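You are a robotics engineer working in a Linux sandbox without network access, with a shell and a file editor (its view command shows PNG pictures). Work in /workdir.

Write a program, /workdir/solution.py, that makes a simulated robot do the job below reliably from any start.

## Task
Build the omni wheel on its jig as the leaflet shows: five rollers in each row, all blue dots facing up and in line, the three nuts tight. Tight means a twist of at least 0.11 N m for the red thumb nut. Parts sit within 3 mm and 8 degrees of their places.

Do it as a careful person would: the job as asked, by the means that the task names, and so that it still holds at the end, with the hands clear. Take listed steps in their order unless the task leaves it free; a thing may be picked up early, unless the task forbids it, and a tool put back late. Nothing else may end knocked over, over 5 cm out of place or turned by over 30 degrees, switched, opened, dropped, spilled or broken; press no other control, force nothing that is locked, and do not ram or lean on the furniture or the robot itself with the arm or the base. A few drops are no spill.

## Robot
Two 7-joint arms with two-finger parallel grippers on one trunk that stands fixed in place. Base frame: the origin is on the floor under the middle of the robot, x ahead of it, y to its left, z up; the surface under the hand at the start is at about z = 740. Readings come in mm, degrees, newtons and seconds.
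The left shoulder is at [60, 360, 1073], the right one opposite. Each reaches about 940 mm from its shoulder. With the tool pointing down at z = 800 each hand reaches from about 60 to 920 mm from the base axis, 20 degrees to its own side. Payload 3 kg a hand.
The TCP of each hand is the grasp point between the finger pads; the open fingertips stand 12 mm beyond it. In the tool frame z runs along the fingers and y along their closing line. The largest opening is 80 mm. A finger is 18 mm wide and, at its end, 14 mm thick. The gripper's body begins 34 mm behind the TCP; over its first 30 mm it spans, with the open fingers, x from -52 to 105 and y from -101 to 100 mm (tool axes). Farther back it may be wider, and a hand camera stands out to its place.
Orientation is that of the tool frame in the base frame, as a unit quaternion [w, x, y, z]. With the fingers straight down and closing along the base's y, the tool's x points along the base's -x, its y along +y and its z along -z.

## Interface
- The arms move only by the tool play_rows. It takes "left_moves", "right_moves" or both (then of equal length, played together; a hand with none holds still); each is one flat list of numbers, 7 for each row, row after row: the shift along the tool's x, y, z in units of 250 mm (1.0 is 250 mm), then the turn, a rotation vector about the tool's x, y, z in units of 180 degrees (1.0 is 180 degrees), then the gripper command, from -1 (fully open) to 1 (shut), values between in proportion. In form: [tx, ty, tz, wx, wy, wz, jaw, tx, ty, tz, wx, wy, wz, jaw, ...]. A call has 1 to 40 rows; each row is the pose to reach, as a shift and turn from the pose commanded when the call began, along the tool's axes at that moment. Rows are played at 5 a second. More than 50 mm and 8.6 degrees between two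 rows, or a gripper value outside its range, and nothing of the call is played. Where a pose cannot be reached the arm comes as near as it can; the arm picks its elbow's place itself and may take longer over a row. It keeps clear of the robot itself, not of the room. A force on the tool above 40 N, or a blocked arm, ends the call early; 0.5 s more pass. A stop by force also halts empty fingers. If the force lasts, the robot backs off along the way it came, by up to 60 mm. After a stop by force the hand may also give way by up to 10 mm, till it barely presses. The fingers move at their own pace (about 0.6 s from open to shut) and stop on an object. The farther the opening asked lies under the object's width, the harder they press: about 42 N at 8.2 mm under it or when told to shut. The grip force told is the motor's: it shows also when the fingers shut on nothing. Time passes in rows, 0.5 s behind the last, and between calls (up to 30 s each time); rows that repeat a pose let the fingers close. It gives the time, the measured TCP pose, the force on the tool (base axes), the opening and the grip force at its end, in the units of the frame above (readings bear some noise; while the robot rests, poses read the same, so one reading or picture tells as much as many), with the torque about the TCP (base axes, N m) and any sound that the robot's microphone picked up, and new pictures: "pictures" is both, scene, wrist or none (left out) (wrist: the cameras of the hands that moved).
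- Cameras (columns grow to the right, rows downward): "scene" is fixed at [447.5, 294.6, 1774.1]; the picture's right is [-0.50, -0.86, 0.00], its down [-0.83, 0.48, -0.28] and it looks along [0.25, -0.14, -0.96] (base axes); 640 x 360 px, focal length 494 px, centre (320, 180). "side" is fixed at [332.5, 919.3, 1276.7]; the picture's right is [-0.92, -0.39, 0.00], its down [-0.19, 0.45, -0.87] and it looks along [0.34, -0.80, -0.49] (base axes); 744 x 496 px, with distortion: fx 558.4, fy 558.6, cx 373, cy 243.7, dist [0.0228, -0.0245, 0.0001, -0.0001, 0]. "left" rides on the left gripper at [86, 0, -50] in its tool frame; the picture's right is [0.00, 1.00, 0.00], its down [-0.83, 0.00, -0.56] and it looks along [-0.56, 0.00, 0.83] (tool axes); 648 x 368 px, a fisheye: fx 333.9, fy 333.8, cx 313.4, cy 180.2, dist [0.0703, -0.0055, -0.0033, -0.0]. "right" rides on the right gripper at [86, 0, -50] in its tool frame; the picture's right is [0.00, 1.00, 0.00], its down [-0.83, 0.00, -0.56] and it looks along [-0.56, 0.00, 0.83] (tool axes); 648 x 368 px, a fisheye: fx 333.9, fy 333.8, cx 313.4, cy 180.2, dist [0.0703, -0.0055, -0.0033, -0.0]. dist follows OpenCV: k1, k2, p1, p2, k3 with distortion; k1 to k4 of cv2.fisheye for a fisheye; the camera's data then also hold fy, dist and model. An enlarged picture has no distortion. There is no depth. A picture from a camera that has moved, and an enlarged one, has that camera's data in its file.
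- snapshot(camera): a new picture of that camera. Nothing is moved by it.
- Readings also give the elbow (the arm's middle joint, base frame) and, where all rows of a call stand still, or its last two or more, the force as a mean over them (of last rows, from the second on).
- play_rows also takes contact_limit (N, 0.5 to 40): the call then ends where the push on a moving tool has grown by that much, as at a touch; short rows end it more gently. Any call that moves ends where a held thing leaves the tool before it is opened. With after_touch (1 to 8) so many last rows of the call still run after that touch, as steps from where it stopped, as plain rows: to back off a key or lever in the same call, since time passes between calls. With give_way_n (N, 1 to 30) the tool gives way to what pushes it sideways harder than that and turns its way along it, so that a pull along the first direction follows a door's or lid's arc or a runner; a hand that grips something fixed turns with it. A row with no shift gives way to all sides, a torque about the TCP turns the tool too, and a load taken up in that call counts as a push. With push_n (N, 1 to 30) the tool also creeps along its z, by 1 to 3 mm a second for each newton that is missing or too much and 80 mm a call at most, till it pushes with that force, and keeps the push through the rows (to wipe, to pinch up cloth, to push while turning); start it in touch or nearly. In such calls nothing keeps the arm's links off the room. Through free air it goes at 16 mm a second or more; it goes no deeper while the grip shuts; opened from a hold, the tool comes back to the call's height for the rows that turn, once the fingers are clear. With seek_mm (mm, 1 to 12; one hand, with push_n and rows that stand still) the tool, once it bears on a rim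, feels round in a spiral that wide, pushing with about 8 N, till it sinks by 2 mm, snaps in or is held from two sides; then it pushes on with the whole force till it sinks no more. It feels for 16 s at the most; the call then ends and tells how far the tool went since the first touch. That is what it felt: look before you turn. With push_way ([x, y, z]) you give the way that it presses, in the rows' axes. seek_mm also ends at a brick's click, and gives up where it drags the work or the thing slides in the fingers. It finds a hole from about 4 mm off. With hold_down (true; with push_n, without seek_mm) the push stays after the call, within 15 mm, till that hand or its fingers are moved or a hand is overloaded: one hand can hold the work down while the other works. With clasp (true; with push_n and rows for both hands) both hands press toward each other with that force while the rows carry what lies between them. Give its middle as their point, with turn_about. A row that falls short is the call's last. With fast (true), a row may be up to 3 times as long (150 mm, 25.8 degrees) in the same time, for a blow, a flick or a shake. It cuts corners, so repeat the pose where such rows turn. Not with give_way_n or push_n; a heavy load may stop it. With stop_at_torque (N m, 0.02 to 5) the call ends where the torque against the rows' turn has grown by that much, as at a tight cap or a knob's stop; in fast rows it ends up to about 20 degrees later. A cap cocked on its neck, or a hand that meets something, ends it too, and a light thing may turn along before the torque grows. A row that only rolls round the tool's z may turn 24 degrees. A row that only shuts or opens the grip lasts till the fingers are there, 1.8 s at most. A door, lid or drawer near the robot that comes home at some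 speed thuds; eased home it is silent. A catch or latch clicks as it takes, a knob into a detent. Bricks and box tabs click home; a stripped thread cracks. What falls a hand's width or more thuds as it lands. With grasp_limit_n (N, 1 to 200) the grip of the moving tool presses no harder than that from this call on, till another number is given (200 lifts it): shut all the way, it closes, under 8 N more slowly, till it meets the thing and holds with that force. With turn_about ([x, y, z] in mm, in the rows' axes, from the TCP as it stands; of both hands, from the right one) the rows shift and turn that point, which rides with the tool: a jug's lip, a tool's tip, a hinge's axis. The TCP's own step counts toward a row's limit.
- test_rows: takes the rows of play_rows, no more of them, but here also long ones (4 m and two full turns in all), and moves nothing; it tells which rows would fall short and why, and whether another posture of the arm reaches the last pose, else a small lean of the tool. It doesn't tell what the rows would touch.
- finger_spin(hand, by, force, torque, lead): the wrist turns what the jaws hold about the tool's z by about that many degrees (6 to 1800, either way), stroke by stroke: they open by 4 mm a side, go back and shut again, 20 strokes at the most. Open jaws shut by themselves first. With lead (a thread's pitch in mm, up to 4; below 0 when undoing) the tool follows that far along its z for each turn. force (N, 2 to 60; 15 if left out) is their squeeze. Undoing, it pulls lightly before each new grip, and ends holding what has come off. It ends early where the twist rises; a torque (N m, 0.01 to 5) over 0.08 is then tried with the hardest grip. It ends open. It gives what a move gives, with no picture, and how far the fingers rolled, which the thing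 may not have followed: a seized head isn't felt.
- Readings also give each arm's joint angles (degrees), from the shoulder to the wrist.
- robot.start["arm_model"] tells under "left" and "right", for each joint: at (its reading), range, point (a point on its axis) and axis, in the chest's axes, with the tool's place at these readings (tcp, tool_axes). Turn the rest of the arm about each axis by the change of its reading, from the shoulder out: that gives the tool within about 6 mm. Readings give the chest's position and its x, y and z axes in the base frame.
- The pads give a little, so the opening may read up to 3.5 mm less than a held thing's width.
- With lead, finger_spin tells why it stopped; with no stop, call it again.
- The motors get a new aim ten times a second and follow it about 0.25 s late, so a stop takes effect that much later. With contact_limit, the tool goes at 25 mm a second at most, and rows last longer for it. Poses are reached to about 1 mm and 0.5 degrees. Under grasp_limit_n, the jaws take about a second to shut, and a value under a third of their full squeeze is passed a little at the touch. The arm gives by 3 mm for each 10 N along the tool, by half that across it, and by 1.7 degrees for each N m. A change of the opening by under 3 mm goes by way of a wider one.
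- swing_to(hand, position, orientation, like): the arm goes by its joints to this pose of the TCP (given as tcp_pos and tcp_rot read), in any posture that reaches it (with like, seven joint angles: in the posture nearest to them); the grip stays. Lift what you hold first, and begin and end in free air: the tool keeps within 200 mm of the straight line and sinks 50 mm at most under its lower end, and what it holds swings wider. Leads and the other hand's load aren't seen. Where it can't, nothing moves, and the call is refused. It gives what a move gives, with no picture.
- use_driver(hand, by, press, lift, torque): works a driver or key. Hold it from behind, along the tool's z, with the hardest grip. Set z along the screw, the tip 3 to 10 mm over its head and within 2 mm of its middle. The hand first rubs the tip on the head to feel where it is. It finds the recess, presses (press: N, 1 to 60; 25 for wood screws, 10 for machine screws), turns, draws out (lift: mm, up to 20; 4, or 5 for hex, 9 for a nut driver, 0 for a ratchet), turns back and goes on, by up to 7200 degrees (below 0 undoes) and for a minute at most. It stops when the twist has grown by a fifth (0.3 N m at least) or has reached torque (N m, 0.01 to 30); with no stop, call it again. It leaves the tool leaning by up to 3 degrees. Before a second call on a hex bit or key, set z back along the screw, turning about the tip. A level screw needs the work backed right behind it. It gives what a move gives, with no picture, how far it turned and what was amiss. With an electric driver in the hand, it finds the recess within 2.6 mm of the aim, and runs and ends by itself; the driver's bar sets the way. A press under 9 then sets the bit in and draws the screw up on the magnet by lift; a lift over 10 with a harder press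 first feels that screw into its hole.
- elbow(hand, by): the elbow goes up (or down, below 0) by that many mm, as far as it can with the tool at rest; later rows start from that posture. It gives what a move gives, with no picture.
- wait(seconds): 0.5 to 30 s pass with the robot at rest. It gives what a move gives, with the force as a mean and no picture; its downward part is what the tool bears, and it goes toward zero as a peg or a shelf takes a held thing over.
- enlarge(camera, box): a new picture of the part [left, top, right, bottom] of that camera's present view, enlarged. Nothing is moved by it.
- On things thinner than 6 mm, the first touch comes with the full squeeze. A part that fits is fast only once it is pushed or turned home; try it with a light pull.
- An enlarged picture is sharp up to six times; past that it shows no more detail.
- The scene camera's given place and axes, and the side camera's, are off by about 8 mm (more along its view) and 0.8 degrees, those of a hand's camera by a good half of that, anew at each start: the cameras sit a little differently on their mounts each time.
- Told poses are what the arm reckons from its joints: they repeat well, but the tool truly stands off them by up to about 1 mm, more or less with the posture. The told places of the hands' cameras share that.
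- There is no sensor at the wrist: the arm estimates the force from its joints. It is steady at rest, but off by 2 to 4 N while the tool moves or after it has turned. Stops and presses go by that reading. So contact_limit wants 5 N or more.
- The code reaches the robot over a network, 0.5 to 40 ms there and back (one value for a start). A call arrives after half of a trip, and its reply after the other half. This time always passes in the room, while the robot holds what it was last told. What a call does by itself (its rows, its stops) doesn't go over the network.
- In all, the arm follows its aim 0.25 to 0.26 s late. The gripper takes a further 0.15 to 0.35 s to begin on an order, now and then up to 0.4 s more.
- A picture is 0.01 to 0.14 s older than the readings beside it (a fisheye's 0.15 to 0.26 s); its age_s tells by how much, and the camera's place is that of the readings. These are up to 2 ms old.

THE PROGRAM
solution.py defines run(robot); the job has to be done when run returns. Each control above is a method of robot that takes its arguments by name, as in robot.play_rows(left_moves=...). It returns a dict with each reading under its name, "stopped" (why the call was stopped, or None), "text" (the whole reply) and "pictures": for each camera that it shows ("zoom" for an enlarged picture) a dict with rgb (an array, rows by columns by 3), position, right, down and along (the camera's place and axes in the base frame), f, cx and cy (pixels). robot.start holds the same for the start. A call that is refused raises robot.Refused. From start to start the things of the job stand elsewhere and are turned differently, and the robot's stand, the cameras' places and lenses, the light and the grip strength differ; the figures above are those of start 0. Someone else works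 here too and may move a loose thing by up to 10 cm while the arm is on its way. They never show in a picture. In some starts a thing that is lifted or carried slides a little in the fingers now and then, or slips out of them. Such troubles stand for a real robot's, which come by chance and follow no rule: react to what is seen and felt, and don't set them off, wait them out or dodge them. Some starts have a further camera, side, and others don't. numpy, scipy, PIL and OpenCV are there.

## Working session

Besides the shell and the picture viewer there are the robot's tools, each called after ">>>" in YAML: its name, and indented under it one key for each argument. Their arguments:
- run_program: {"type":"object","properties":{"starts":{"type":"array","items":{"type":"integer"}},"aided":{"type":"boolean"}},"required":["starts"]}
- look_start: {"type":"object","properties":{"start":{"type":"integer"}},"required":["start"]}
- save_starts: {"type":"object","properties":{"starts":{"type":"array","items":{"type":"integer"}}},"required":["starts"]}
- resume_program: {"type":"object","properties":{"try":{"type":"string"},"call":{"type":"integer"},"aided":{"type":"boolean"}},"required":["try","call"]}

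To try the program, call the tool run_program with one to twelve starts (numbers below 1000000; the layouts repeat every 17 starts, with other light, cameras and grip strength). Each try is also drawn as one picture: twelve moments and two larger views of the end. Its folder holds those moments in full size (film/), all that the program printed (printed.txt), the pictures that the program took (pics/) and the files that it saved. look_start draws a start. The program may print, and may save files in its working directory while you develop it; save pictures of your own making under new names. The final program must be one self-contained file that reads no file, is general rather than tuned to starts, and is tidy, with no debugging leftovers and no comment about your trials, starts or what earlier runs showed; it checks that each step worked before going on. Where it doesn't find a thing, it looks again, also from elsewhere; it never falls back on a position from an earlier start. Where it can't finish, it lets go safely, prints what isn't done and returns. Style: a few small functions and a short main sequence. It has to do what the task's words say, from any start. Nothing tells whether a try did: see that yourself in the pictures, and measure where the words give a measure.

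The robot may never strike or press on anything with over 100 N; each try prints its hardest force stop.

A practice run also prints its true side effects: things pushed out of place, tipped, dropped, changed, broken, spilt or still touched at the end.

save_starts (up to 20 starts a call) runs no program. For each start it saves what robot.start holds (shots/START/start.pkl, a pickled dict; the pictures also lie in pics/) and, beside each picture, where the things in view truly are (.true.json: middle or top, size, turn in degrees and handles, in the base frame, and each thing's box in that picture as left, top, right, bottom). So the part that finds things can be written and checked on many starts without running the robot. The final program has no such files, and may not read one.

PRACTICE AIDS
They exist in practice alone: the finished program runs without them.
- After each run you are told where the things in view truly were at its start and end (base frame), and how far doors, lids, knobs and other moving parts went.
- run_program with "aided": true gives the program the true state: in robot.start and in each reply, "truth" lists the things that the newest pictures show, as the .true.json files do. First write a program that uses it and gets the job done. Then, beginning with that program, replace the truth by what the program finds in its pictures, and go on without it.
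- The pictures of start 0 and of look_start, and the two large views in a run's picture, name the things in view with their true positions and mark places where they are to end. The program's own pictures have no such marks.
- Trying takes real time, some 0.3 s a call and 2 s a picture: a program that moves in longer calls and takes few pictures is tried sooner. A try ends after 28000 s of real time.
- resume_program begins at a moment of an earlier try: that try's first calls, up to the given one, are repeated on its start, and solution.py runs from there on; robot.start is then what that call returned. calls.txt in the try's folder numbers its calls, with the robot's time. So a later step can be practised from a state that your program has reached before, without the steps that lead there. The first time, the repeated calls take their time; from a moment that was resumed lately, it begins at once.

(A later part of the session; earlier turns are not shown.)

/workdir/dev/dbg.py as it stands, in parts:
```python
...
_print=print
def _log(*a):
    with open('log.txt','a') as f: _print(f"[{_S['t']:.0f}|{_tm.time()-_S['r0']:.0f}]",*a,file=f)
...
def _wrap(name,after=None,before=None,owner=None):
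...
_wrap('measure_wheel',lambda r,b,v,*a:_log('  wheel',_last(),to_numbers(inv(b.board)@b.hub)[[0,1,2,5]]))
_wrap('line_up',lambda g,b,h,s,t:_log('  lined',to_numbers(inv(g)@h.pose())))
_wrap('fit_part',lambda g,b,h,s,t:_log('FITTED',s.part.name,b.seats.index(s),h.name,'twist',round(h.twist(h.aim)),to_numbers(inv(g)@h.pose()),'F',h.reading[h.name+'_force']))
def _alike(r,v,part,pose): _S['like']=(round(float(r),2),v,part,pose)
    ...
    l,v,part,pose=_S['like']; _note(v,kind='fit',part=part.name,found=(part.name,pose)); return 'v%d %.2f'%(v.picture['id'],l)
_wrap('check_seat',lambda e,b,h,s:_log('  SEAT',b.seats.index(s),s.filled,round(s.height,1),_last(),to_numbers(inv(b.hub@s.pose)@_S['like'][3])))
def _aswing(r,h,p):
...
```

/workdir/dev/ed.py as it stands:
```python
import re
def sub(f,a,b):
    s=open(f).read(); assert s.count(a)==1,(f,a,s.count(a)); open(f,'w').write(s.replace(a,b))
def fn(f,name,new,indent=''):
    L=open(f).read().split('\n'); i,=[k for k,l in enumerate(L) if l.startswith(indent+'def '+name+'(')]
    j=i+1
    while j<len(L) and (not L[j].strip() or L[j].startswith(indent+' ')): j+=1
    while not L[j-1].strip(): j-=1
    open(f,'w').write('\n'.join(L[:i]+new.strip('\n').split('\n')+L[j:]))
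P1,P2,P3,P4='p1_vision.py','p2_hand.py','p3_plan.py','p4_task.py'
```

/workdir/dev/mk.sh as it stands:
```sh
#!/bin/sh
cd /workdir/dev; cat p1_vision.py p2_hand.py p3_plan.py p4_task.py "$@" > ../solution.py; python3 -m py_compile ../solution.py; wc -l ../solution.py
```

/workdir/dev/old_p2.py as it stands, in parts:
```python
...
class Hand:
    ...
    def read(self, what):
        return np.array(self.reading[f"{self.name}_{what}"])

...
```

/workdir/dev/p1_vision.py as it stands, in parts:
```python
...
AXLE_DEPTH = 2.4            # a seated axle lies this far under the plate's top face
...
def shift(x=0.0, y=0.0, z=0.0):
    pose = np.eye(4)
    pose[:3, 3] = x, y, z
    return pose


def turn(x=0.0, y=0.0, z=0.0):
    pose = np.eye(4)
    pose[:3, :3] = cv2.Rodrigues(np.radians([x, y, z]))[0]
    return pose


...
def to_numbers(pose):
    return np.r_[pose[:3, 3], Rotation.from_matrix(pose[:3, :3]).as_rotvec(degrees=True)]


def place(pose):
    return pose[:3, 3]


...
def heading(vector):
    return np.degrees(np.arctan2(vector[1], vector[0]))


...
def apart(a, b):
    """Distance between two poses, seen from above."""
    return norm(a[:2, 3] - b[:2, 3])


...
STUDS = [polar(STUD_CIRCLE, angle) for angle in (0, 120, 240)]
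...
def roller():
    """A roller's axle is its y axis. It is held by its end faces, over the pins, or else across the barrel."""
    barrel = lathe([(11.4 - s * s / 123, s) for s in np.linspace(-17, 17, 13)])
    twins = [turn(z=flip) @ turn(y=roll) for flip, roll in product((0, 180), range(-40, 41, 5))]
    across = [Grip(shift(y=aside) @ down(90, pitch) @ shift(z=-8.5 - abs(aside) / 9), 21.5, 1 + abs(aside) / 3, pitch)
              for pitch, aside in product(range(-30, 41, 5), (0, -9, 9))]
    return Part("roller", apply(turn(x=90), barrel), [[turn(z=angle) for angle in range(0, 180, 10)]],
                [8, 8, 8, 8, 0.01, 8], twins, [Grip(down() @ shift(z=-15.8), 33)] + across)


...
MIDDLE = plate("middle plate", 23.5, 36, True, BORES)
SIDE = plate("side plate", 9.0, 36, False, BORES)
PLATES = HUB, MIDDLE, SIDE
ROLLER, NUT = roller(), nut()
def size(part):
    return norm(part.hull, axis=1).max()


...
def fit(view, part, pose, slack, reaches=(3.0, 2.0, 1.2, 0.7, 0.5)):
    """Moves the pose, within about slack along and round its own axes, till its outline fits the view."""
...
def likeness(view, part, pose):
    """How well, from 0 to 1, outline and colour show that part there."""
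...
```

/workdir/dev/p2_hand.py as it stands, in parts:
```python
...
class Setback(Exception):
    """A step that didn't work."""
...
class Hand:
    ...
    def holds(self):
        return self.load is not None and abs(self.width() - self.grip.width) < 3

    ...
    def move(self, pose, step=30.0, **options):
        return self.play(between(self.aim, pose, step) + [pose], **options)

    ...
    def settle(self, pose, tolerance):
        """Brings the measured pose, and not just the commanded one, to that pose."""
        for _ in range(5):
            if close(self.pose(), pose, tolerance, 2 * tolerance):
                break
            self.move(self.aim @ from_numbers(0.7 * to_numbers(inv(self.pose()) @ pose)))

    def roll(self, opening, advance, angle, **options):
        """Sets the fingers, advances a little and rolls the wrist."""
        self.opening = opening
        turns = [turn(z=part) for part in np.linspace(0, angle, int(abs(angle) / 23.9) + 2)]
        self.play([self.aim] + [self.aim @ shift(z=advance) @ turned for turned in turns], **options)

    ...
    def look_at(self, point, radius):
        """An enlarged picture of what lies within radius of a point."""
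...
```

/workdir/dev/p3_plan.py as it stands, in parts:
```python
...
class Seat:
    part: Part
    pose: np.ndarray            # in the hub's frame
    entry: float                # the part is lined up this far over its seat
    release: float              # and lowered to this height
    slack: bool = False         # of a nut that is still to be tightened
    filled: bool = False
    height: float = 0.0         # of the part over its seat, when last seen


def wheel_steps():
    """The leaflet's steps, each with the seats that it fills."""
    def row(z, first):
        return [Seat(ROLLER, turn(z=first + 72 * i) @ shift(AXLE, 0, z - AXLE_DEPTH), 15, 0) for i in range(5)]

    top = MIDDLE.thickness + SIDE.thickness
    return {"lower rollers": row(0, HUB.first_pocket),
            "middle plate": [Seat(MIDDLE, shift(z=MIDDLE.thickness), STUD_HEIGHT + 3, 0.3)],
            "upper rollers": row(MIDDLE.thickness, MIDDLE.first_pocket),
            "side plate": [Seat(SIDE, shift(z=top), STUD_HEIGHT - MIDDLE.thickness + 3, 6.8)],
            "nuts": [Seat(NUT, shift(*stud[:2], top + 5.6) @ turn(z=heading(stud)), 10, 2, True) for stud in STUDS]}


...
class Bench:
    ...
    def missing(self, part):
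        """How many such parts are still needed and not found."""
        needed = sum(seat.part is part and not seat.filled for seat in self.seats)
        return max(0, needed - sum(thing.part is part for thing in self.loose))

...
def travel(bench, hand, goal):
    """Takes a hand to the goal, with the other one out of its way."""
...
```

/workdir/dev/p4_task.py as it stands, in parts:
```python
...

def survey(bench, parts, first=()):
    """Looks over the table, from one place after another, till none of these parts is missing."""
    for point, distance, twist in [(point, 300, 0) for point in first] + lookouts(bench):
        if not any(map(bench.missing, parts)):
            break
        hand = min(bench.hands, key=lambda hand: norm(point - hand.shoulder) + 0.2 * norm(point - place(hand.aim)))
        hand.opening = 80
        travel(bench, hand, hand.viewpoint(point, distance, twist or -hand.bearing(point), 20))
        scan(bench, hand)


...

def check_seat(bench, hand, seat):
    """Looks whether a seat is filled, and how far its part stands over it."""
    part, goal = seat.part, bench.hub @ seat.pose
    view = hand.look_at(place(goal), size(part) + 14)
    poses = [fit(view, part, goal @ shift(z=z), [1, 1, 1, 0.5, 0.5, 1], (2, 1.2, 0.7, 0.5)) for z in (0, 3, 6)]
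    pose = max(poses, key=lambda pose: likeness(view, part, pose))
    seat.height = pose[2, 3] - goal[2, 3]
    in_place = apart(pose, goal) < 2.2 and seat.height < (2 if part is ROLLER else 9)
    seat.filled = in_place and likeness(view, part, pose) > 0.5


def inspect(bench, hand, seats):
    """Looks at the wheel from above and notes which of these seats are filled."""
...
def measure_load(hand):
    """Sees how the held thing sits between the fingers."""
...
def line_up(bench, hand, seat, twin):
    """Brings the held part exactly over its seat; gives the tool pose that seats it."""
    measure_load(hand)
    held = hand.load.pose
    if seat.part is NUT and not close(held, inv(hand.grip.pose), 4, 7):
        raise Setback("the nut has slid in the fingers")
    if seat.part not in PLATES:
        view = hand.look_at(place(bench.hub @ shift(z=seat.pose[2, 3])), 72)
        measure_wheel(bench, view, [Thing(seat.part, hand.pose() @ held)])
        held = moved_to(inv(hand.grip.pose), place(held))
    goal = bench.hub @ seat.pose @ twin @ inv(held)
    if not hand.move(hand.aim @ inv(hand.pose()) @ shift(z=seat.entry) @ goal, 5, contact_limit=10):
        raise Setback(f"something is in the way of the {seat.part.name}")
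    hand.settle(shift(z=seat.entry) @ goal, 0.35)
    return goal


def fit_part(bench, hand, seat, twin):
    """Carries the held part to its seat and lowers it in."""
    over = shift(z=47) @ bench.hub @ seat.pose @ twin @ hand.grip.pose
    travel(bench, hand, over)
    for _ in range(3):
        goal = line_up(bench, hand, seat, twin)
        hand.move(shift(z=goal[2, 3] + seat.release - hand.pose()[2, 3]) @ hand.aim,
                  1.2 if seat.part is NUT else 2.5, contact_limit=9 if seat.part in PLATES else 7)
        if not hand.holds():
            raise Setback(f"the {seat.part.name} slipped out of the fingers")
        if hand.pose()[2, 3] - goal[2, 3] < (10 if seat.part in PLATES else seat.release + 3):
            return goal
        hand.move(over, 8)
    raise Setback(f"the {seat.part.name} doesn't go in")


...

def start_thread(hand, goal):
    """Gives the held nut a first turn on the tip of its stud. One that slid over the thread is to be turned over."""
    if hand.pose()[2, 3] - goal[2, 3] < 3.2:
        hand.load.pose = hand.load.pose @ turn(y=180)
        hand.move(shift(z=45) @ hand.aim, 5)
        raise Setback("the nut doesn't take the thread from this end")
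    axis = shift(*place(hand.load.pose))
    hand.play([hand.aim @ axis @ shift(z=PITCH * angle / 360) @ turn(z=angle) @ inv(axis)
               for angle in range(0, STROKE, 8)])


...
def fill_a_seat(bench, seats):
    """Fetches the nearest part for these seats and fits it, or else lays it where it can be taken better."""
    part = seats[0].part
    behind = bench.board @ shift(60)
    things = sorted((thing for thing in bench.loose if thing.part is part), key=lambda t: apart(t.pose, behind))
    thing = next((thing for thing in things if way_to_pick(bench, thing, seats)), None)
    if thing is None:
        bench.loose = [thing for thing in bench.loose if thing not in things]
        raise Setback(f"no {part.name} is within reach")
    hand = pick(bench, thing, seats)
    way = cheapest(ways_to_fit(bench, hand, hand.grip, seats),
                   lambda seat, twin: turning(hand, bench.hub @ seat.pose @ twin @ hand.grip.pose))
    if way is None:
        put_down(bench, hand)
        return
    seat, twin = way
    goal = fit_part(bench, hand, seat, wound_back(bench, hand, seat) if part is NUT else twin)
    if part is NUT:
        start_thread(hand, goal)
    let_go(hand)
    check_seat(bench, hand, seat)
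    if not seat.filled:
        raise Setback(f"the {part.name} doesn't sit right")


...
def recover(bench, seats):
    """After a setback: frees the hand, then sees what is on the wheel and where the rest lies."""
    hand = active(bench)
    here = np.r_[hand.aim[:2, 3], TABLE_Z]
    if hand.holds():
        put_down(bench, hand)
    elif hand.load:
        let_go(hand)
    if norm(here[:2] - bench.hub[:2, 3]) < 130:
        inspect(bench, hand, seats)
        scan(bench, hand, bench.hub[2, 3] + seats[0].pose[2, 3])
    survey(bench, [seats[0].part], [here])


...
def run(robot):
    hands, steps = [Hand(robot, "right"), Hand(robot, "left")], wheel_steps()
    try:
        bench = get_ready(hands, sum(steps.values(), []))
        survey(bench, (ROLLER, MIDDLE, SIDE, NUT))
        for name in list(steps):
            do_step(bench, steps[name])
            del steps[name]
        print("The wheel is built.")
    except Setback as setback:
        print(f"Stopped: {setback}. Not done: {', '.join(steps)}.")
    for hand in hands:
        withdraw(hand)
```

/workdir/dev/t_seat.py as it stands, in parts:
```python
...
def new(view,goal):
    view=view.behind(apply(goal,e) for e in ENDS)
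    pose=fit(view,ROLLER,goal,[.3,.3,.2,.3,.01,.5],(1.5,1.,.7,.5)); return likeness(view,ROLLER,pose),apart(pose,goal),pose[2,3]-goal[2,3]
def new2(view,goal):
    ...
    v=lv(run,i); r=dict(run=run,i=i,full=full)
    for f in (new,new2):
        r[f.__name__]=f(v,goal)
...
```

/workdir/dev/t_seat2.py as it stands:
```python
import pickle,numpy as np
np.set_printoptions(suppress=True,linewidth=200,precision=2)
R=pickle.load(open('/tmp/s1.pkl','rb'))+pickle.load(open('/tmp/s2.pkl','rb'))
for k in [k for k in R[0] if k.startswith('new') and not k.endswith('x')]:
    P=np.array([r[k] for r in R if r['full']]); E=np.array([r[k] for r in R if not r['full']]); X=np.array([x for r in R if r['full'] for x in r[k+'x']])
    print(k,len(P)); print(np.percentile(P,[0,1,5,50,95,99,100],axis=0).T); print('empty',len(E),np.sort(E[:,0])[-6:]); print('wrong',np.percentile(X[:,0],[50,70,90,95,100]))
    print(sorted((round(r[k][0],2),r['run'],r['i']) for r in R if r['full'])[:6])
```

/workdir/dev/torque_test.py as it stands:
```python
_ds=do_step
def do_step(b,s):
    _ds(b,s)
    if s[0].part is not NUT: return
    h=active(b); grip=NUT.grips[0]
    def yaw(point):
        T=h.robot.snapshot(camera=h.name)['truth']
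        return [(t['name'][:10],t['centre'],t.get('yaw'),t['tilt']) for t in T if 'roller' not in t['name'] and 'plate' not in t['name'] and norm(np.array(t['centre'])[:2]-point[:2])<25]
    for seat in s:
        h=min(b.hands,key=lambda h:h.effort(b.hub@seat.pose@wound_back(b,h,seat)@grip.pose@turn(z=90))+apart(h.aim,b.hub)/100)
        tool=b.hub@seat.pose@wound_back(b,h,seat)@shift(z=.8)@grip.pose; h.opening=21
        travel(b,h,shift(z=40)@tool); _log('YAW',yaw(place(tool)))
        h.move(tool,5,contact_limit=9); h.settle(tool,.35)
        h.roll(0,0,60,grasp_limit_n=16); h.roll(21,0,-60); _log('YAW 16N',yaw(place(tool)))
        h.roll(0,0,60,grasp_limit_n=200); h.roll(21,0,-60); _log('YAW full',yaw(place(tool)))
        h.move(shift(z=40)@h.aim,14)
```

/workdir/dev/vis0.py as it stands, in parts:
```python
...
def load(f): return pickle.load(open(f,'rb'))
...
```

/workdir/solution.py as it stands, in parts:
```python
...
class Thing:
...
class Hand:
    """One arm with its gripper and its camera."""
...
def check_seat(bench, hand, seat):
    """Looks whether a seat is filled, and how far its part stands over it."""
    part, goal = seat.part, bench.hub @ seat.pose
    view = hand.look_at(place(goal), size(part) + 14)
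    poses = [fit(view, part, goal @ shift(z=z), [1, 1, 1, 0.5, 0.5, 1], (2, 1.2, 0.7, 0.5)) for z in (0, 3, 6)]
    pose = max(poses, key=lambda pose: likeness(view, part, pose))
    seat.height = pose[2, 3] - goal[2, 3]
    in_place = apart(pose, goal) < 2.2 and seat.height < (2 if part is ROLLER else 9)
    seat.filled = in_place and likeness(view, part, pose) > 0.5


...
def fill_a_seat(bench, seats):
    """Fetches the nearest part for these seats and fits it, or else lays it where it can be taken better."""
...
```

```bash
cd /workdir/dev && python3 - <<'EOF'
from ed import *
sub(P1,"shift(z=-15.8)","shift(z=-16.2)")
sub(P2,"""        turns = [turn(z=part) for part in np.linspace(0, angle, int(abs(angle) / 23.9) + 2)]""",
"""        turns = [turn(z=part) for part in np.linspace(0, angle, int(abs(angle) / (23.9 if opening else 16)) + 2)]""")
sub(P3,"""    release: float              # and lowered to this height
""","""    release: float              # and lowered to this height;
    inside: float               # under this height it has gone in
""")
sub(P3,"z - AXLE_DEPTH), 15, 0)","z - AXLE_DEPTH), 15, 0, 3)")
sub(P3,"STUD_HEIGHT + 3, 0.3)]","STUD_HEIGHT + 3, 0.3, 10)]")
sub(P3,"MIDDLE.thickness + 3, 6.8)]","MIDDLE.thickness + 3, 6.8, 10)]")
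sub(P3,"""turn(z=heading(stud)), 10, 2, True) for stud in STUDS]}""","""turn(z=heading(stud)), 10, 1.2, 6, slack=True)
                     for stud in STUDS]}""")
fn(P4,'check_seat','''
def check_seat(bench, hand, seat):
    """Looks whether a seat is filled, and how far its part stands over it."""
    part, goal = seat.part, bench.hub @ seat.pose
    view = hand.look_at(place(goal), size(part) + 14)
    heights, slack = ([0], [0.3, 0.3, 0.2, 0.3, 0.01, 0.5]) if part is ROLLER else ([0, 3, 6], [1, 1, 1, 0.5, 0.5, 1])
    poses = [fit(view, part, goal @ shift(z=z), slack, (1.3 + 0.7 * slack[0], 1.1, 0.7, 0.5)) for z in heights]
    pose = max(poses, key=lambda pose: likeness(view, part, pose))
    seat.height = pose[2, 3] - goal[2, 3]
    in_place = apart(pose, goal) < 2.6 and seat.height < heights[-1] + 2 + (part in PLATES)
    seat.filled = in_place and likeness(view, part, pose) > 0.5
'''.replace("seat.height < heights[-1] + 2 + (part in PLATES)","seat.height < (2 if part is ROLLER else 9)"))
sub(P4,'''"""Brings the held part exactly over its seat; gives the tool pose that seats it."""''','''"""Brings the held part exactly over its seat."""''')
sub(P4,'''    goal = bench.hub @ seat.pose @ twin @ inv(held)
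    if not hand.move(hand.aim @ inv(hand.pose()) @ shift(z=seat.entry) @ goal, 5, contact_limit=10):
        raise Setback(f"something is in the way of the {seat.part.name}")
    hand.settle(shift(z=seat.entry) @ goal, 0.35)
    return goal
''','''    goal = shift(z=seat.entry) @ bench.hub @ seat.pose @ twin @ inv(held)
    if not hand.move(hand.aim @ inv(hand.pose()) @ goal, 5, contact_limit=10):
        raise Setback(f"something is in the way of the {seat.part.name}")
    hand.settle(goal, 0.35)


def height_over(bench, hand, seat):
    return (hand.pose() @ hand.load.pose - bench.hub @ seat.pose)[2, 3]


def lower(bench, hand, seat):
    """Lowers the held part, going on after light touches."""
    for _ in range(3):
        goal = shift(z=seat.release - height_over(bench, hand, seat)) @ hand.aim
        if hand.move(goal, 1.2 if seat.part is NUT else 2.5, contact_limit=9 if seat.part in PLATES else 7):
            break
    if not hand.holds():
        raise Setback(f"the {seat.part.name} slipped out of the fingers")
    if seat.part is NUT:
        with suppress(Setback):
            measure_load(hand)
''')
fn(P4,'fit_part','''
def fit_part(bench, hand, seat, twin):
    """Carries the held part to its seat and lowers it in."""
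    travel(bench, hand, shift(z=47) @ bench.hub @ seat.pose @ twin @ hand.grip.pose)
    for _ in range(3):
        line_up(bench, hand, seat, twin)
        lower(bench, hand, seat)
        if height_over(bench, hand, seat) < seat.inside:
            return
        hand.move(shift(z=47 - height_over(bench, hand, seat)) @ hand.aim, 8)
    raise Setback(f"the {seat.part.name} doesn't go in")
''')
sub(P4,"def start_thread(hand, goal):","def start_thread(bench, hand, seat):")
sub(P4,"if hand.pose()[2, 3] - goal[2, 3] < 3.2:","if height_over(bench, hand, seat) < 2.8:")
sub(P4,"    goal = fit_part(bench","    fit_part(bench")
sub(P4,"start_thread(hand, goal)","start_thread(bench, hand, seat)")
sub(P4,"survey(bench, [seats[0].part], [here])","survey(bench, [here])")
sub(P4,"survey(bench, (ROLLER, MIDDLE, SIDE, NUT))","survey(bench)")
sub(P4,'''def survey(bench, parts, first=()):
    """Looks over the table, from one place after another, till none of these parts is missing."""''','''def survey(bench, first=()):
    """Looks over the table, from one place after another, till no part is missing."""''')
sub(P4,"        if not any(map(bench.missing, parts)):\n            break","        if not any(bench.missing(seat.part) for seat in bench.seats):\n            break")
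sub('dbg.py',"_wrap('line_up',lambda g,b,h,s,t:_log('  lined',to_numbers(inv(g)@h.pose())))","_wrap('line_up',lambda g,b,h,s,t:_log('  lined',to_numbers(inv(b.hub@s.pose@t)@h.pose()@h.load.pose)))")
sub('dbg.py',"to_numbers(inv(g)@h.pose()),'F'","to_numbers(inv(b.hub@s.pose@t)@h.pose()@h.load.pose),'F'")
EOF
sed -i 's/(1.5,1.,.7,.5)); return likeness(view,ROLLER,pose),apart(pose,goal),pose\[2,3\]-goal\[2,3\]$/(2,1.2,.7,.5)); return likeness(view,ROLLER,pose),apart(pose,goal),pose[2,3]-goal[2,3]/; s/for f in (new,new2)/for f in (new2,)/' t_seat.py
(python3 t_seat.py /tmp/s1.pkl 023_start17 023_start19 023_start23 023_start24 018_start0 & python3 t_seat.py /tmp/s2.pkl 021_start21 021_start22 018_start1 018_start3 018_start11; wait); python3 t_seat2.py
```

```text
new2 221
[[ 0.61  0.62  0.65  0.81  0.98  0.99  0.99]
 [ 0.03  0.06  0.12  0.43  0.97  1.37  1.7 ]
 [-0.4  -0.32 -0.15  0.17  0.54  0.72  1.2 ]]
empty 10 [0.04 0.08 0.11 0.15 0.19 0.21]
wrong [0.27 0.4  0.52 0.55 0.65]
[(np.float64(0.61), '023_start17', 106), (np.float64(0.62), '018_start1', 73), (np.float64(0.62), '018_start11', 72), (np.float64(0.62), '023_start17', 75), (np.float64(0.62), '023_start17', 88), (np.float64(0.63), '018_start0', 86)]
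```

```bash
cd /workdir/dev && python3 - <<'EOF'
from ed import *
sub(P4,"(1.3 + 0.7 * slack[0], 1.1, 0.7, 0.5)","(2, 1.2, 0.7, 0.5)")
EOF
cat >> t_mock.py <<'EOF'
open('log.txt','w')
def measure_load(h): pass
def look_again(b,h,t): return True
def check_seat(b,h,s): s.filled=True
Hand.holds=lambda h: h.load is not None
for x in b.seats: x.filled=False
for name,part,z in (('lower rollers',ROLLER,759),('middle plate',MIDDLE,785),('nuts',NUT,753.6)):
    b.loose=[Thing(part,shift(600,250,z))]
    try: fill_a_seat(b,steps[name])
    except Setback as e: _print(e)
_print(open('log.txt').read())
EOF
./mk.sh dbg.py torque_test.py && python3 t_mock.py | cut -c1-220 | tail -22; python3 -m pyflakes ../solution.py 2>&1 | head
```

```text
1392 ../solution.py
[63|1] YAW full [('red nut', [675, 30, 817], 1, 0)]
[65|1] YAW [('red nut', [675, 30, 817], 1, 0)]
[68|1] YAW 16N [('red nut', [675, 30, 817], 1, 0)]
[70|1] YAW full [('red nut', [675, 30, 817], 1, 0)]

the nut doesn't take the thread from this end
[71|1] PICK roller [600. 250. 759.   0.   0.]
[73|1]   swing right 1.0s [0. 0. 0. 0. 0. 0.] [9.9, 11.6, 4.5, 109.9, -1.1, 58.6, 14.9] []
[78|1] PICKED roller left grip 0 w 13.65 [600.  250.  807.2   0.  180. ] J [-1.5, -21.2, 4.9, 147.7, 2.1, 53.5, 1.7]
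[79|1]   wheel v8 0.75 [-5.48  2.3  34.2   0.15]
[80|1]   lined [-0.    0.01 15.    0.    0.    0.  ]
[81|1] FITTED roller 2 left twist -8 [ 0. -0. -0.  0.  0.  0.] F [0.0, 0.0, 0.0]
[83|1] PICK middle plate [600. 250. 785.   0.   0.]
[88|1] PICKED middle plate left grip 5 w 13.65 [583.2 250.  820.   -0.  180. ] J [-1.5, -21.2, 4.9, 147.7, 2.1, 53.5, 1.7]
[90|1]   lined [ 0.01  0.02 42.4   0.   -0.   -0.  ]
[91|1] FITTED middle plate 5 left twist 29 [ 0.   0.   0.3  0.  -0.  -0. ] F [0.0, 0.0, 0.0]
[93|1] PICK nut [600.  250.  753.6   0.    0. ]
[98|2] PICKED nut left grip 0 w 13.65 [600.  250.  794.1   0.  180. ] J [-1.5, -21.2, 4.9, 147.7, 2.1, 53.5, 1.7]
[99|2]   wheel v9 0.23 [-5.48  2.3  34.2   0.15]
[100|2]   lined [-0.  0. 10.  0.  0.  0.]
[101|2] FITTED nut 13 left twist -2 [-0.   0.   1.2  0.  -0.  -0. ] F [0.0, 0.0, 0.0]

python3.13: No module named pyflakes
```

>>> run_program:
  starts: [25,26,27,34]
  aided: true

```text
start 25: the program ran to its end; ended at 1050 s after 702 calls; force stops 0; side effects: none; picture: runs/024_start25/film.png
truly, at the start (base frame, mm): orange middle plate middle [747.0, 270.0, 774.0], turned -90.0 degrees; silver side plate middle [748.0, -110.0, 767.0], turned -90.0 degrees; black roller middle [603.0, 462.0, 751.0], turned 70.0 degrees; black roller middle [641.0, 293.0, 759.0], turned 1.0 degrees; black roller middle [509.0, 144.0, 759.0], turned -176.0 degrees; black roller middle [450.0, 229.0, 751.0], turned -12.0 degrees; black roller middle [532.0, 328.0, 759.0], turned 18.0 degrees; black roller middle [810.0, 129.0, 759.0], turned 64.0 degrees; black roller middle [576.0, -159.0, 759.0], turned 91.0 degrees; black roller middle [596.0, -291.0, 751.0], turned 32.0 degrees; black roller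 middle [515.0, 100.0, 759.0], turned 178.0 degrees; black roller middle [796.0, 45.0, 759.0], turned -113.0 degrees; red thumb nut middle [510.0, 405.0, 753.0], turned -113.0 degrees; red thumb nut middle [759.0, 139.0, 753.0], turned -12.0 degrees; red thumb nut middle [662.0, 348.0, 753.0], turned 39.0 degrees; silver wheel hub middle [674.0, 80.0, 791.0], turned -90.0 degrees
truly, at the end (base frame, mm): orange middle plate middle [675.0, 78.0, 790.0], turned -91.0 degrees; silver side plate middle [676.0, 78.0, 807.0], turned -91.0 degrees; black roller middle [714.0, 47.0, 799.0], turned 53.0 degrees; black roller middle [689.0, 30.0, 776.0], turned 16.0 degrees; black roller middle [633.0, 49.0, 776.0], turned 124.0 degrees; black roller middle [658.0, 30.0, 799.0], turned -19.0 degrees; black roller middle [659.0, 126.0, 799.0], turned 17.0 degrees; black roller middle [692.0, 126.0, 776.0], turned -20.0 degrees; black roller middle [717.0, 106.0, 799.0], turned 125.0 degrees; black roller middle [624.0, 79.0, 799.0], turned 89.0 degrees; black roller middle [634.0, 109.0, 776.0], turned -128.0 degrees; black roller middle [725.0, 76.0, 776.0], turned -92.0 degrees; red thumb nut middle [696.0, 78.0, 817.0], turned -157.0 degrees; red thumb nut middle [664.0, 61.0, 817.0], turned -41.0 degrees; red thumb nut middle [665.0, 97.0, 817.0], turned -62.0 degrees
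[318] Trying again: the left hand didn't arrive: stopped in row 11 (left hand): the held thing left the tool; the commanded pose is now the measured one.
[1046] The wheel is built.

start 26: the program ran to its end; ended at 1039 s after 678 calls; force stops 0; side effects: none; picture: runs/024_start26/film.png
truly, at the start (base frame, mm): orange middle plate middle [747.0, 20.0, 774.0], turned -90.0 degrees; silver side plate middle [748.0, -360.0, 767.0], turned -90.0 degrees; black roller middle [537.0, -105.0, 759.0], turned 57.0 degrees; black roller middle [638.0, 44.0, 759.0], turned -12.0 degrees; black roller middle [453.0, -93.0, 751.0], turned -143.0 degrees; black roller middle [528.0, -2.0, 759.0], turned 33.0 degrees; black roller middle [464.0, 142.0, 751.0], turned -70.0 degrees; black roller middle [459.0, -308.0, 751.0], turned -102.0 degrees; black roller middle [543.0, -388.0, 759.0], turned 178.0 degrees; black roller middle [464.0, -257.0, 751.0], turned -60.0 degrees; black roller middle [584.0, -485.0, 759.0], turned 24.0 degrees; black roller middle [784.0, -217.0, 759.0], turned -17.0 degrees; red thumb nut middle [785.0, -110.0, 753.0], turned -150.0 degrees; red thumb nut middle [511.0, 111.0, 753.0], turned -73.0 degrees; red thumb nut middle [618.0, -296.0, 753.0], turned 39.0 degrees; silver wheel hub middle [674.0, -170.0, 791.0], turned -90.0 degrees
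truly, at the end (base frame, mm): orange middle plate middle [676.0, -170.0, 790.0], turned -91.0 degrees; silver side plate middle [677.0, -170.0, 807.0], turned -91.0 degrees; black roller middle [727.0, -171.0, 776.0], turned 88.0 degrees; black roller middle [693.0, -122.0, 776.0], turned -19.0 degrees; black roller middle [718.0, -141.0, 799.0], turned -55.0 degrees; black roller middle [690.0, -219.0, 776.0], turned 16.0 degrees; black roller middle [662.0, -122.0, 799.0], turned -164.0 degrees; black roller middle [660.0, -218.0, 799.0], turned -19.0 degrees; black roller middle [716.0, -201.0, 799.0], turned -127.0 degrees; black roller middle [636.0, -139.0, 776.0], turned -128.0 degrees; black roller middle [625.0, -169.0, 799.0], turned 89.0 degrees; black roller middle [634.0, -199.0, 776.0], turned -56.0 degrees; red thumb nut middle [665.0, -188.0, 817.0], turned -82.0 degrees; red thumb nut middle [697.0, -171.0, 817.0], turned -19.0 degrees; red thumb nut middle [666.0, -152.0, 817.0], turned 121.0 degrees
[410] Trying again: the right hand didn't arrive: stopped in row 8 (right hand): the held thing left the tool; the commanded pose is now the measured one.
[1034] The wheel is built.

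start 27: the program ran to its end; ended at 1077 s after 691 calls; force stops 0; side effects: none; picture: runs/024_start27/film.png
truly, at the start (base frame, mm): orange middle plate middle [747.0, 120.0, 774.0], turned -90.0 degrees; silver side plate middle [748.0, -260.0, 767.0], turned -90.0 degrees; black roller middle [483.0, -21.0, 751.0], turned -138.0 degrees; black roller middle [450.0, -81.0, 751.0], turned 59.0 degrees; black roller middle [458.0, 44.0, 751.0], turned 127.0 degrees; black roller middle [572.0, 16.0, 759.0], turned 46.0 degrees; black roller middle [529.0, 300.0, 751.0], turned 62.0 degrees; black roller middle [510.0, -338.0, 759.0], turned 86.0 degrees; black roller middle [738.0, -380.0, 759.0], turned -10.0 degrees; black roller middle [507.0, -277.0, 759.0], turned -154.0 degrees; black roller middle [607.0, -289.0, 760.0], turned 172.0 degrees; black roller middle [721.0, -474.0, 751.0], turned -67.0 degrees; red thumb nut middle [768.0, 17.0, 753.0], turned -174.0 degrees; red thumb nut middle [599.0, 110.0, 753.0], turned 10.0 degrees; red thumb nut middle [666.0, -218.0, 753.0], turned -85.0 degrees; silver wheel hub middle [674.0, -70.0, 791.0], turned -90.0 degrees
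truly, at the end (base frame, mm): orange middle plate middle [674.0, -72.0, 790.0], turned -92.0 degrees; silver side plate middle [676.0, -72.0, 807.0], turned -92.0 degrees; black roller middle [660.0, -24.0, 799.0], turned -164.0 degrees; black roller middle [634.0, -41.0, 776.0], turned 52.0 degrees; black roller middle [633.0, -101.0, 776.0], turned 124.0 degrees; black roller middle [689.0, -120.0, 776.0], turned 16.0 degrees; black roller middle [716.0, -44.0, 799.0], turned 124.0 degrees; black roller middle [624.0, -71.0, 799.0], turned 88.0 degrees; black roller middle [715.0, -103.0, 799.0], turned 52.0 degrees; black roller middle [692.0, -24.0, 776.0], turned -20.0 degrees; black roller middle [725.0, -74.0, 776.0], turned 88.0 degrees; black roller middle [658.0, -120.0, 799.0], turned -20.0 degrees; red thumb nut middle [665.0, -53.0, 817.0], turned 116.0 degrees; red thumb nut middle [696.0, -73.0, 817.0], turned 3.0 degrees; red thumb nut middle [663.0, -90.0, 817.0], turned 44.0 degrees
[148] Trying again: the fingers missed the roller.
[256] Trying again: the middle plate didn't come up.
[426] Trying again: the left hand didn't arrive: stopped in row 14 (left hand): the held thing left the tool; the commanded pose is now the measured one.
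[1072] The wheel is built.

start 34: the program ran to its end; ended at 1131 s after 732 calls; force stops 0; side effects: none; picture: runs/024_start34/film.png
truly, at the start (base frame, mm): orange middle plate middle [747.0, 320.0, 774.0], turned -90.0 degrees; silver side plate middle [748.0, -60.0, 767.0], turned -90.0 degrees; black roller middle [462.0, -35.0, 751.0], turned 173.0 degrees; black roller middle [699.0, 462.0, 759.0], turned 32.0 degrees; black roller middle [628.0, 529.0, 751.0], turned -22.0 degrees; black roller middle [559.0, 150.0, 759.0], turned -120.0 degrees; black roller middle [613.0, 458.0, 759.0], turned -23.0 degrees; black roller middle [471.0, -138.0, 751.0], turned -138.0 degrees; black roller middle [460.0, 66.0, 751.0], turned 129.0 degrees; black roller middle [633.0, -172.0, 759.0], turned -156.0 degrees; black roller middle [785.0, 110.0, 759.0], turned 143.0 degrees; black roller middle [591.0, 21.0, 759.0], turned 6.0 degrees; red thumb nut middle [492.0, 344.0, 747.0], turned -92.0 degrees; red thumb nut middle [700.0, 38.0, 753.0], turned 10.0 degrees; red thumb nut middle [703.0, 230.0, 753.0], turned 94.0 degrees; silver wheel hub middle [674.0, 130.0, 791.0], turned -90.0 degrees
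truly, at the end (base frame, mm): orange middle plate middle [677.0, 130.0, 790.0], turned -92.0 degrees; silver side plate middle [678.0, 130.0, 807.0], turned -92.0 degrees; black roller middle [663.0, 179.0, 799.0], turned -164.0 degrees; black roller middle [717.0, 99.0, 799.0], turned 52.0 degrees; black roller middle [659.0, 82.0, 799.0], turned -20.0 degrees; black roller middle [694.0, 177.0, 776.0], turned 160.0 degrees; black roller middle [719.0, 158.0, 799.0], turned -56.0 degrees; black roller middle [626.0, 131.0, 799.0], turned -92.0 degrees; black roller middle [634.0, 101.0, 776.0], turned 124.0 degrees; black roller middle [691.0, 81.0, 776.0], turned 16.0 degrees; black roller middle [727.0, 128.0, 776.0], turned 89.0 degrees; black roller middle [636.0, 161.0, 776.0], turned 52.0 degrees; red thumb nut middle [665.0, 112.0, 817.0], turned -92.0 degrees; red thumb nut middle [697.0, 129.0, 817.0], turned -9.0 degrees; red thumb nut middle [667.0, 148.0, 817.0], turned -19.0 degrees
[493] Trying again: the fingers missed the nut.
[1126] The wheel is built.
```

```bash
cd /workdir/runs; for r in 024*; do echo == $r; grep "YAW" $r/log.txt | sed "s/'red thumb ', //; s/'silver whe', //" | cut -c1-120; done; for r in 024_start27 024_start34; do echo == $r; grep -B5 -A12 "Trying" $r/log.txt | grep -v swing | cut -c1-200; done
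```

```text
== 024_start25
[988|2744] YAW [([696.0, 78.0, 817.0], -156.0, 0), ([673.0, 79.0, 791.0], -92.0, 0)]
[1001|2768] YAW 16N [([696.0, 78.0, 817.0], -157.0, 0), ([673.0, 79.0, 791.0], -92.0, 0)]
[1005|2783] YAW full [([696.0, 78.0, 817.0], -157.0, 0), ([673.0, 79.0, 791.0], -92.0, 0)]
[1009|2788] YAW [([665.0, 97.0, 817.0], -62.0, 0), ([673.0, 79.0, 791.0], -92.0, 0)]
[1019|2814] YAW 16N [([665.0, 97.0, 817.0], -62.0, 0), ([673.0, 78.0, 791.0], -92.0, 0)]
[1024|2832] YAW full [([665.0, 97.0, 817.0], -62.0, 0), ([673.0, 78.0, 791.0], -92.0, 0)]
[1028|2839] YAW [([664.0, 61.0, 817.0], -40.0, 0), ([673.0, 78.0, 791.0], -92.0, 0)]
[1040|2866] YAW 16N [([664.0, 60.0, 817.0], -40.0, 0), ([673.0, 78.0, 791.0], -92.0, 0)]
[1044|2880] YAW full [([664.0, 61.0, 817.0], -41.0, 0), ([673.0, 78.0, 791.0], -92.0, 0)]
== 024_start26
[982|2877] YAW [([697.0, -171.0, 817.0], -18.0, 0), ([674.0, -170.0, 791.0], -92.0, 0)]
[990|2897] YAW 16N [([697.0, -170.0, 817.0], -18.0, 0), ([674.0, -170.0, 791.0], -92.0, 0)]
[994|2911] YAW full [([697.0, -170.0, 817.0], -19.0, 0), ([674.0, -170.0, 791.0], -92.0, 0)]
[997|2915] YAW [([666.0, -151.0, 817.0], 123.0, 0), ([674.0, -170.0, 791.0], -92.0, 0)]
[1008|2944] YAW 16N [([666.0, -151.0, 817.0], 122.0, 0), ([674.0, -170.0, 791.0], -92.0, 0)]
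[1012|2961] YAW full [([666.0, -151.0, 817.0], 121.0, 0), ([674.0, -170.0, 791.0], -92.0, 0)]
[1018|2968] YAW [([665.0, -188.0, 817.0], -82.0, 0), ([674.0, -170.0, 791.0], -92.0, 0)]
[1029|2990] YAW 16N [([665.0, -188.0, 817.0], -82.0, 0), ([675.0, -170.0, 791.0], -92.0, 0)]
[1033|3006] YAW full [([665.0, -188.0, 817.0], -82.0, 0), ([674.0, -170.0, 791.0], -92.0, 0)]
== 024_start27
[1021|2716] YAW [([696.0, -72.0, 817.0], 4.0, 0), ([673.0, -72.0, 791.0], -92.0, 0)]
[1028|2736] YAW 16N [([696.0, -72.0, 817.0], 4.0, 0), ([673.0, -72.0, 791.0], -92.0, 0)]
[1033|2752] YAW full [([696.0, -72.0, 817.0], 3.0, 0), ([673.0, -72.0, 791.0], -92.0, 0)]
[1036|2756] YAW [([665.0, -53.0, 817.0], 117.0, 0), ([673.0, -72.0, 791.0], -92.0, 0)]
[1046|2774] YAW 16N [([664.0, -53.0, 817.0], 118.0, 0), ([673.0, -72.0, 791.0], -91.0, 0)]
[1051|2796] YAW full [([665.0, -53.0, 817.0], 116.0, 0), ([673.0, -72.0, 791.0], -92.0, 0)]
[1056|2802] YAW [([663.0, -90.0, 817.0], 44.0, 0), ([673.0, -72.0, 791.0], -92.0, 0)]
[1067|2827] YAW 16N [([663.0, -90.0, 817.0], 44.0, 0), ([673.0, -72.0, 791.0], -92.0, 0)]
[1071|2845] YAW full [([663.0, -90.0, 817.0], 44.0, 0), ([673.0, -72.0, 791.0], -92.0, 0)]
== 024_start34
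[1075|2949] YAW [([697.0, 129.0, 817.0], 0.0, 0), ([675.0, 130.0, 791.0], -92.0, 0)]
[1084|2972] YAW 16N [([697.0, 129.0, 817.0], 0.0, 0), ([675.0, 130.0, 791.0], -92.0, 0)]
[1088|2986] YAW full [([697.0, 129.0, 817.0], -10.0, 0), ([675.0, 130.0, 791.0], -92.0, 0)]
[1092|2991] YAW [([667.0, 148.0, 817.0], -6.0, 0), ([675.0, 130.0, 791.0], -92.0, 0)]
[1103|3010] YAW 16N [([667.0, 148.0, 817.0], -6.0, 0), ([675.0, 130.0, 791.0], -92.0, 0)]
[1108|3028] YAW full [([667.0, 148.0, 817.0], -19.0, 0), ([675.0, 130.0, 791.0], -92.0, 0)]
[1113|3034] YAW [([665.0, 112.0, 817.0], -80.0, 0), ([675.0, 130.0, 791.0], -92.0, 0)]
[1121|3054] YAW 16N [([665.0, 112.0, 817.0], -80.0, 0), ([675.0, 130.0, 791.0], -92.0, 0)]
[1125|3071] YAW full [([665.0, 112.0, 817.0], -92.0, 0), ([675.0, 130.0, 791.0], -92.0, 0)]
== 024_start27
[131|231] FITTED roller 0 right twist -23 [-0.14  0.37  0.01  0.07  0.11  0.28] F [0.4, -1.7, 1.3]
[134|236]   SEAT 0 True 0.1 v56 0.92 [-0.23  0.24  0.11 -0.06  0.    0.35]
[134|236] PICK roller [ 482.   -21.8  751.4 -228.4    0.1]
[142|246]    rec v57 roller [482. -22. 751.] -> roller [ 482.7  -21.3  750.4 -228.     0.3] 0.83
[148|252] Trying again: the fingers missed the roller.
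[154|259]    rec v59 roller [388. -10. 755.] -> roller [ 387.4  -10.8  751.2 -258.2    0.3] 0.99
[154|259] SURVEY missing [0, 0, 0, 0] n 13
[154|259] PICK roller [ 449.   -81.5  751.4 -211.     0.1]
[157|264]    rec v60 roller [449. -82. 751.] -> roller [ 449.8  -81.5  750.1 -211.2    0.1] 0.89
[164|270] PICKED roller left grip 0 w 32.8 [449.  -81.  799.6 -31.2 179.9] J [31.0, 33.4, 17.0, 117.7, -18.1, 31.5, 29.5]
[167|276]   load v61 0.96 [ 0.54 -1.11 -2.83  0.15 -0.    0.2 ]
[167|278]   wheel v62 0.93 [ 0.2   0.15 37.84  0.08]
[174|287]   lined [-0.29 -0.06 14.93 -0.11 -0.32  0.22]
[176|290] FITTED roller 2 left twist -1 [ 0.    0.39  0.03 -0.11 -0.32  0.22] F [1.2, 0.8, -1.4]
[179|295]   SEAT 2 True -0.1 v63 0.73 [ 0.3   0.02 -0.09  0.07 -0.    0.15]
[179|295] PICK roller [457.6  43.8 751.4  36.6   0.1]
--
[240|400] STEP middle plate
[240|400] PICK middle plate [746.5 119.5 785.2  -0.1   0.2]
[249|411]    rec v78 middle plate [747. 119. 785.] -> middle plate [747.1 119.6 785.1  -0.1   0.1] 0.97
[256|422]   play left False miss [ 0.33 -0.05 -0.47 -0.11 -0.17  0.13] F [-0.1, -1.1, -1.8] w 0.0 ['stopped in row 4 (left hand): the held thing left the tool; the commanded pose is now the measured o
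[256|422] Trying again: the middle plate didn't come up.
[262|433]    rec v80 side plate [745. 119. 786.] -> middle plate [745.6 119.  784.9  -0.4   0.2] 0.98
[262|433] SURVEY missing [0, 0, 0, 0] n 10
[262|433] PICK middle plate [745.6 119.  784.9  -0.4   0.2]
[265|437]    rec v81 middle plate [746. 119. 785.] -> middle plate [745.7 119.6 784.8  -0.4   0.1] 0.93
[271|448] PICKED middle plate left grip 5 w 56.2 [728.9 119.7 819.8  -0.4 179.9] J [15.1, 46.8, 5.8, 86.7, -5.5, 47.0, 22.2]
[275|457]   load v82 0.92 [ 0.56 -0.35 -0.1  -0.    1.25  0.31]
[276|459]   lined [ 0.22  0.27 42.29 -0.47  0.1   0.19]
[280|472] FITTED middle plate 5 left twist 36 [-0.16  0.68  0.59 -0.24  0.09  0.19] F [1.4, 0.9, 0.5]
[283|478]   SEAT 5 True -0.1 v83 0.85 [-0.31 -0.64 -0.15 -0.04 -0.03  0.13]
[285|482]   SEAT 5 True -0.2 v84 0.95 [-0.31 -0.74 -0.2  -0.07  0.1   0.08]
[285|482] STEP roller
[285|482] PICK roller [ 738.3 -379.   759.4   79.9    0.3]
--
[409|690] PICK roller [ 527.7  299.3  751.4 -207.7    0.2]
[416|700]    rec v101 roller [528. 299. 751.] -> roller [ 528.6  300.1  750.1 -207.8    0.1] 0.92
[423|709] PICKED roller left grip 0 w 32.8 [527.8 300.5 799.6 -27.8 179.9] J [1.3, 19.4, 5.1, 141.9, -4.9, 19.0, -16.9]
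[426|718]   play left False miss [-15.58 112.96  14.79  -0.18   0.17  23.19] F [0.5, -1.4, 0.6] w 0.0 ['stopped in row 14 (left hand): the held thing left the tool; the commanded pose is now the measu
[426|718] Trying again: the left hand didn't arrive: stopped in row 14 (left hand): the held thing left the tool; the commanded pose is now the measured one.
[432|729]    rec v103 roller [622. 148. 755.] -> roller [621.8 147.9 759.   39.1   0.1] 0.9
[432|730]    rec v104 roller [637.  94. 755.] -> None
[432|730] SURVEY missing [0, 0, 0, 0] n 5
[432|731] PICK roller [621.7 147.7 759.4  39.1   0.1]
[435|736]    rec v105 roller [622. 148. 759.] -> roller [621.8 148.5 758.9  39.    0.1] 0.88
[444|746] PICKED roller left grip 0 w 33.1 [621.6 148.2 807.6  39.  179.9] J [25.2, 32.3, -4.6, 115.8, 4.5, 32.4, 56.6]
[447|753]   load v106 0.98 [ 0.06  0.34 -1.19 -0.29 -0.   -0.01]
[447|755]   wheel v107 0.91 [ 0.19 -0.56 37.86  1.27]
[453|763]   lined [-0.31 -0.21 14.96 -0.51  0.06  0.02]
[455|767] FITTED roller 6 left twist 69 [-0.49  0.05  0.06 -0.51  0.06  0.02] F [0.1, 0.8, 1.2]
[458|774]   SEAT 6 True 0.3 v108 0.94 [-0.7   0.24  0.26 -0.03  0.   -0.13]
[462|779]   wheel v109 0.94 [ 0.12 -0.79 37.75  1.29]
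== 024_start34
[475|855]   SEAT 11 True -0.0 v109 0.93 [-0.12 -0.1  -0.02  0.02 -0.01  0.27]
[478|859]   SEAT 11 True -0.0 v110 0.93 [-0.05  0.31 -0.   -0.03  0.05  0.28]
[478|859] STEP nut
[478|860] PICK nut [491.9 344.7 747.5  -1.1  89.1]
[482|867]    rec v111 nut [492. 345. 747.] -> nut [492.9 344.  746.4  -1.2  87.9] 0.8
[493|879] Trying again: the fingers missed the nut.
[499|889]    rec v113 nut [440. 422. 755.] -> nut [ 441.   424.8  747.9 -243.    89.3] 0.92
[499|889] SURVEY missing [0, 0, 0, 0] n 3
[499|889] PICK nut [365.6  -1.7 745.7  -0.    0.6]
[505|897]    rec v114 nut [366.  -2. 746.] -> nut [366.7  -2.1 744.3  -0.    0.8] 0.95
[516|912] PICKED nut left grip 0 w 12.9 [365.4  -1.3 786.2 -45.  179.2] J [32.9, 23.1, 14.0, 140.5, -20.5, 17.4, 20.4]
[521|925]   load v115 0.95 [ 0.98 -1.29 -0.18  0.    0.14 -0.  ]
[521|926]   wheel v116 0.88 [ 1.29  0.67 38.63 -0.35]
[528|940]   lined [ 0.21  0.24 10.19 -0.2   0.08  0.34]
[531|951]   play left False miss [ 0.13 -0.02 -4.25 -0.24 -0.1  -0.07] F [0.4, -1.0, 0.6] w 12.9 ['stopped in row 9 (left hand): contact']
[532|959]   play left False miss [ 0.   -0.02 -3.59 -0.13 -0.13 -0.07] F [0.3, -0.2, 0.3] w 12.9 ['stopped in row 4 (left hand): contact']
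[533|966]   play left False miss [ 0.   -0.02 -3.59 -0.13 -0.13 -0.07] F [0.2, 0.0, 0.2] w 12.9 ['stopped in row 4 (left hand): contact']
[533|968]   load v117 0.87 [ 0.85 -1.56 -0.3   0.   -0.06 -0.  ]
```

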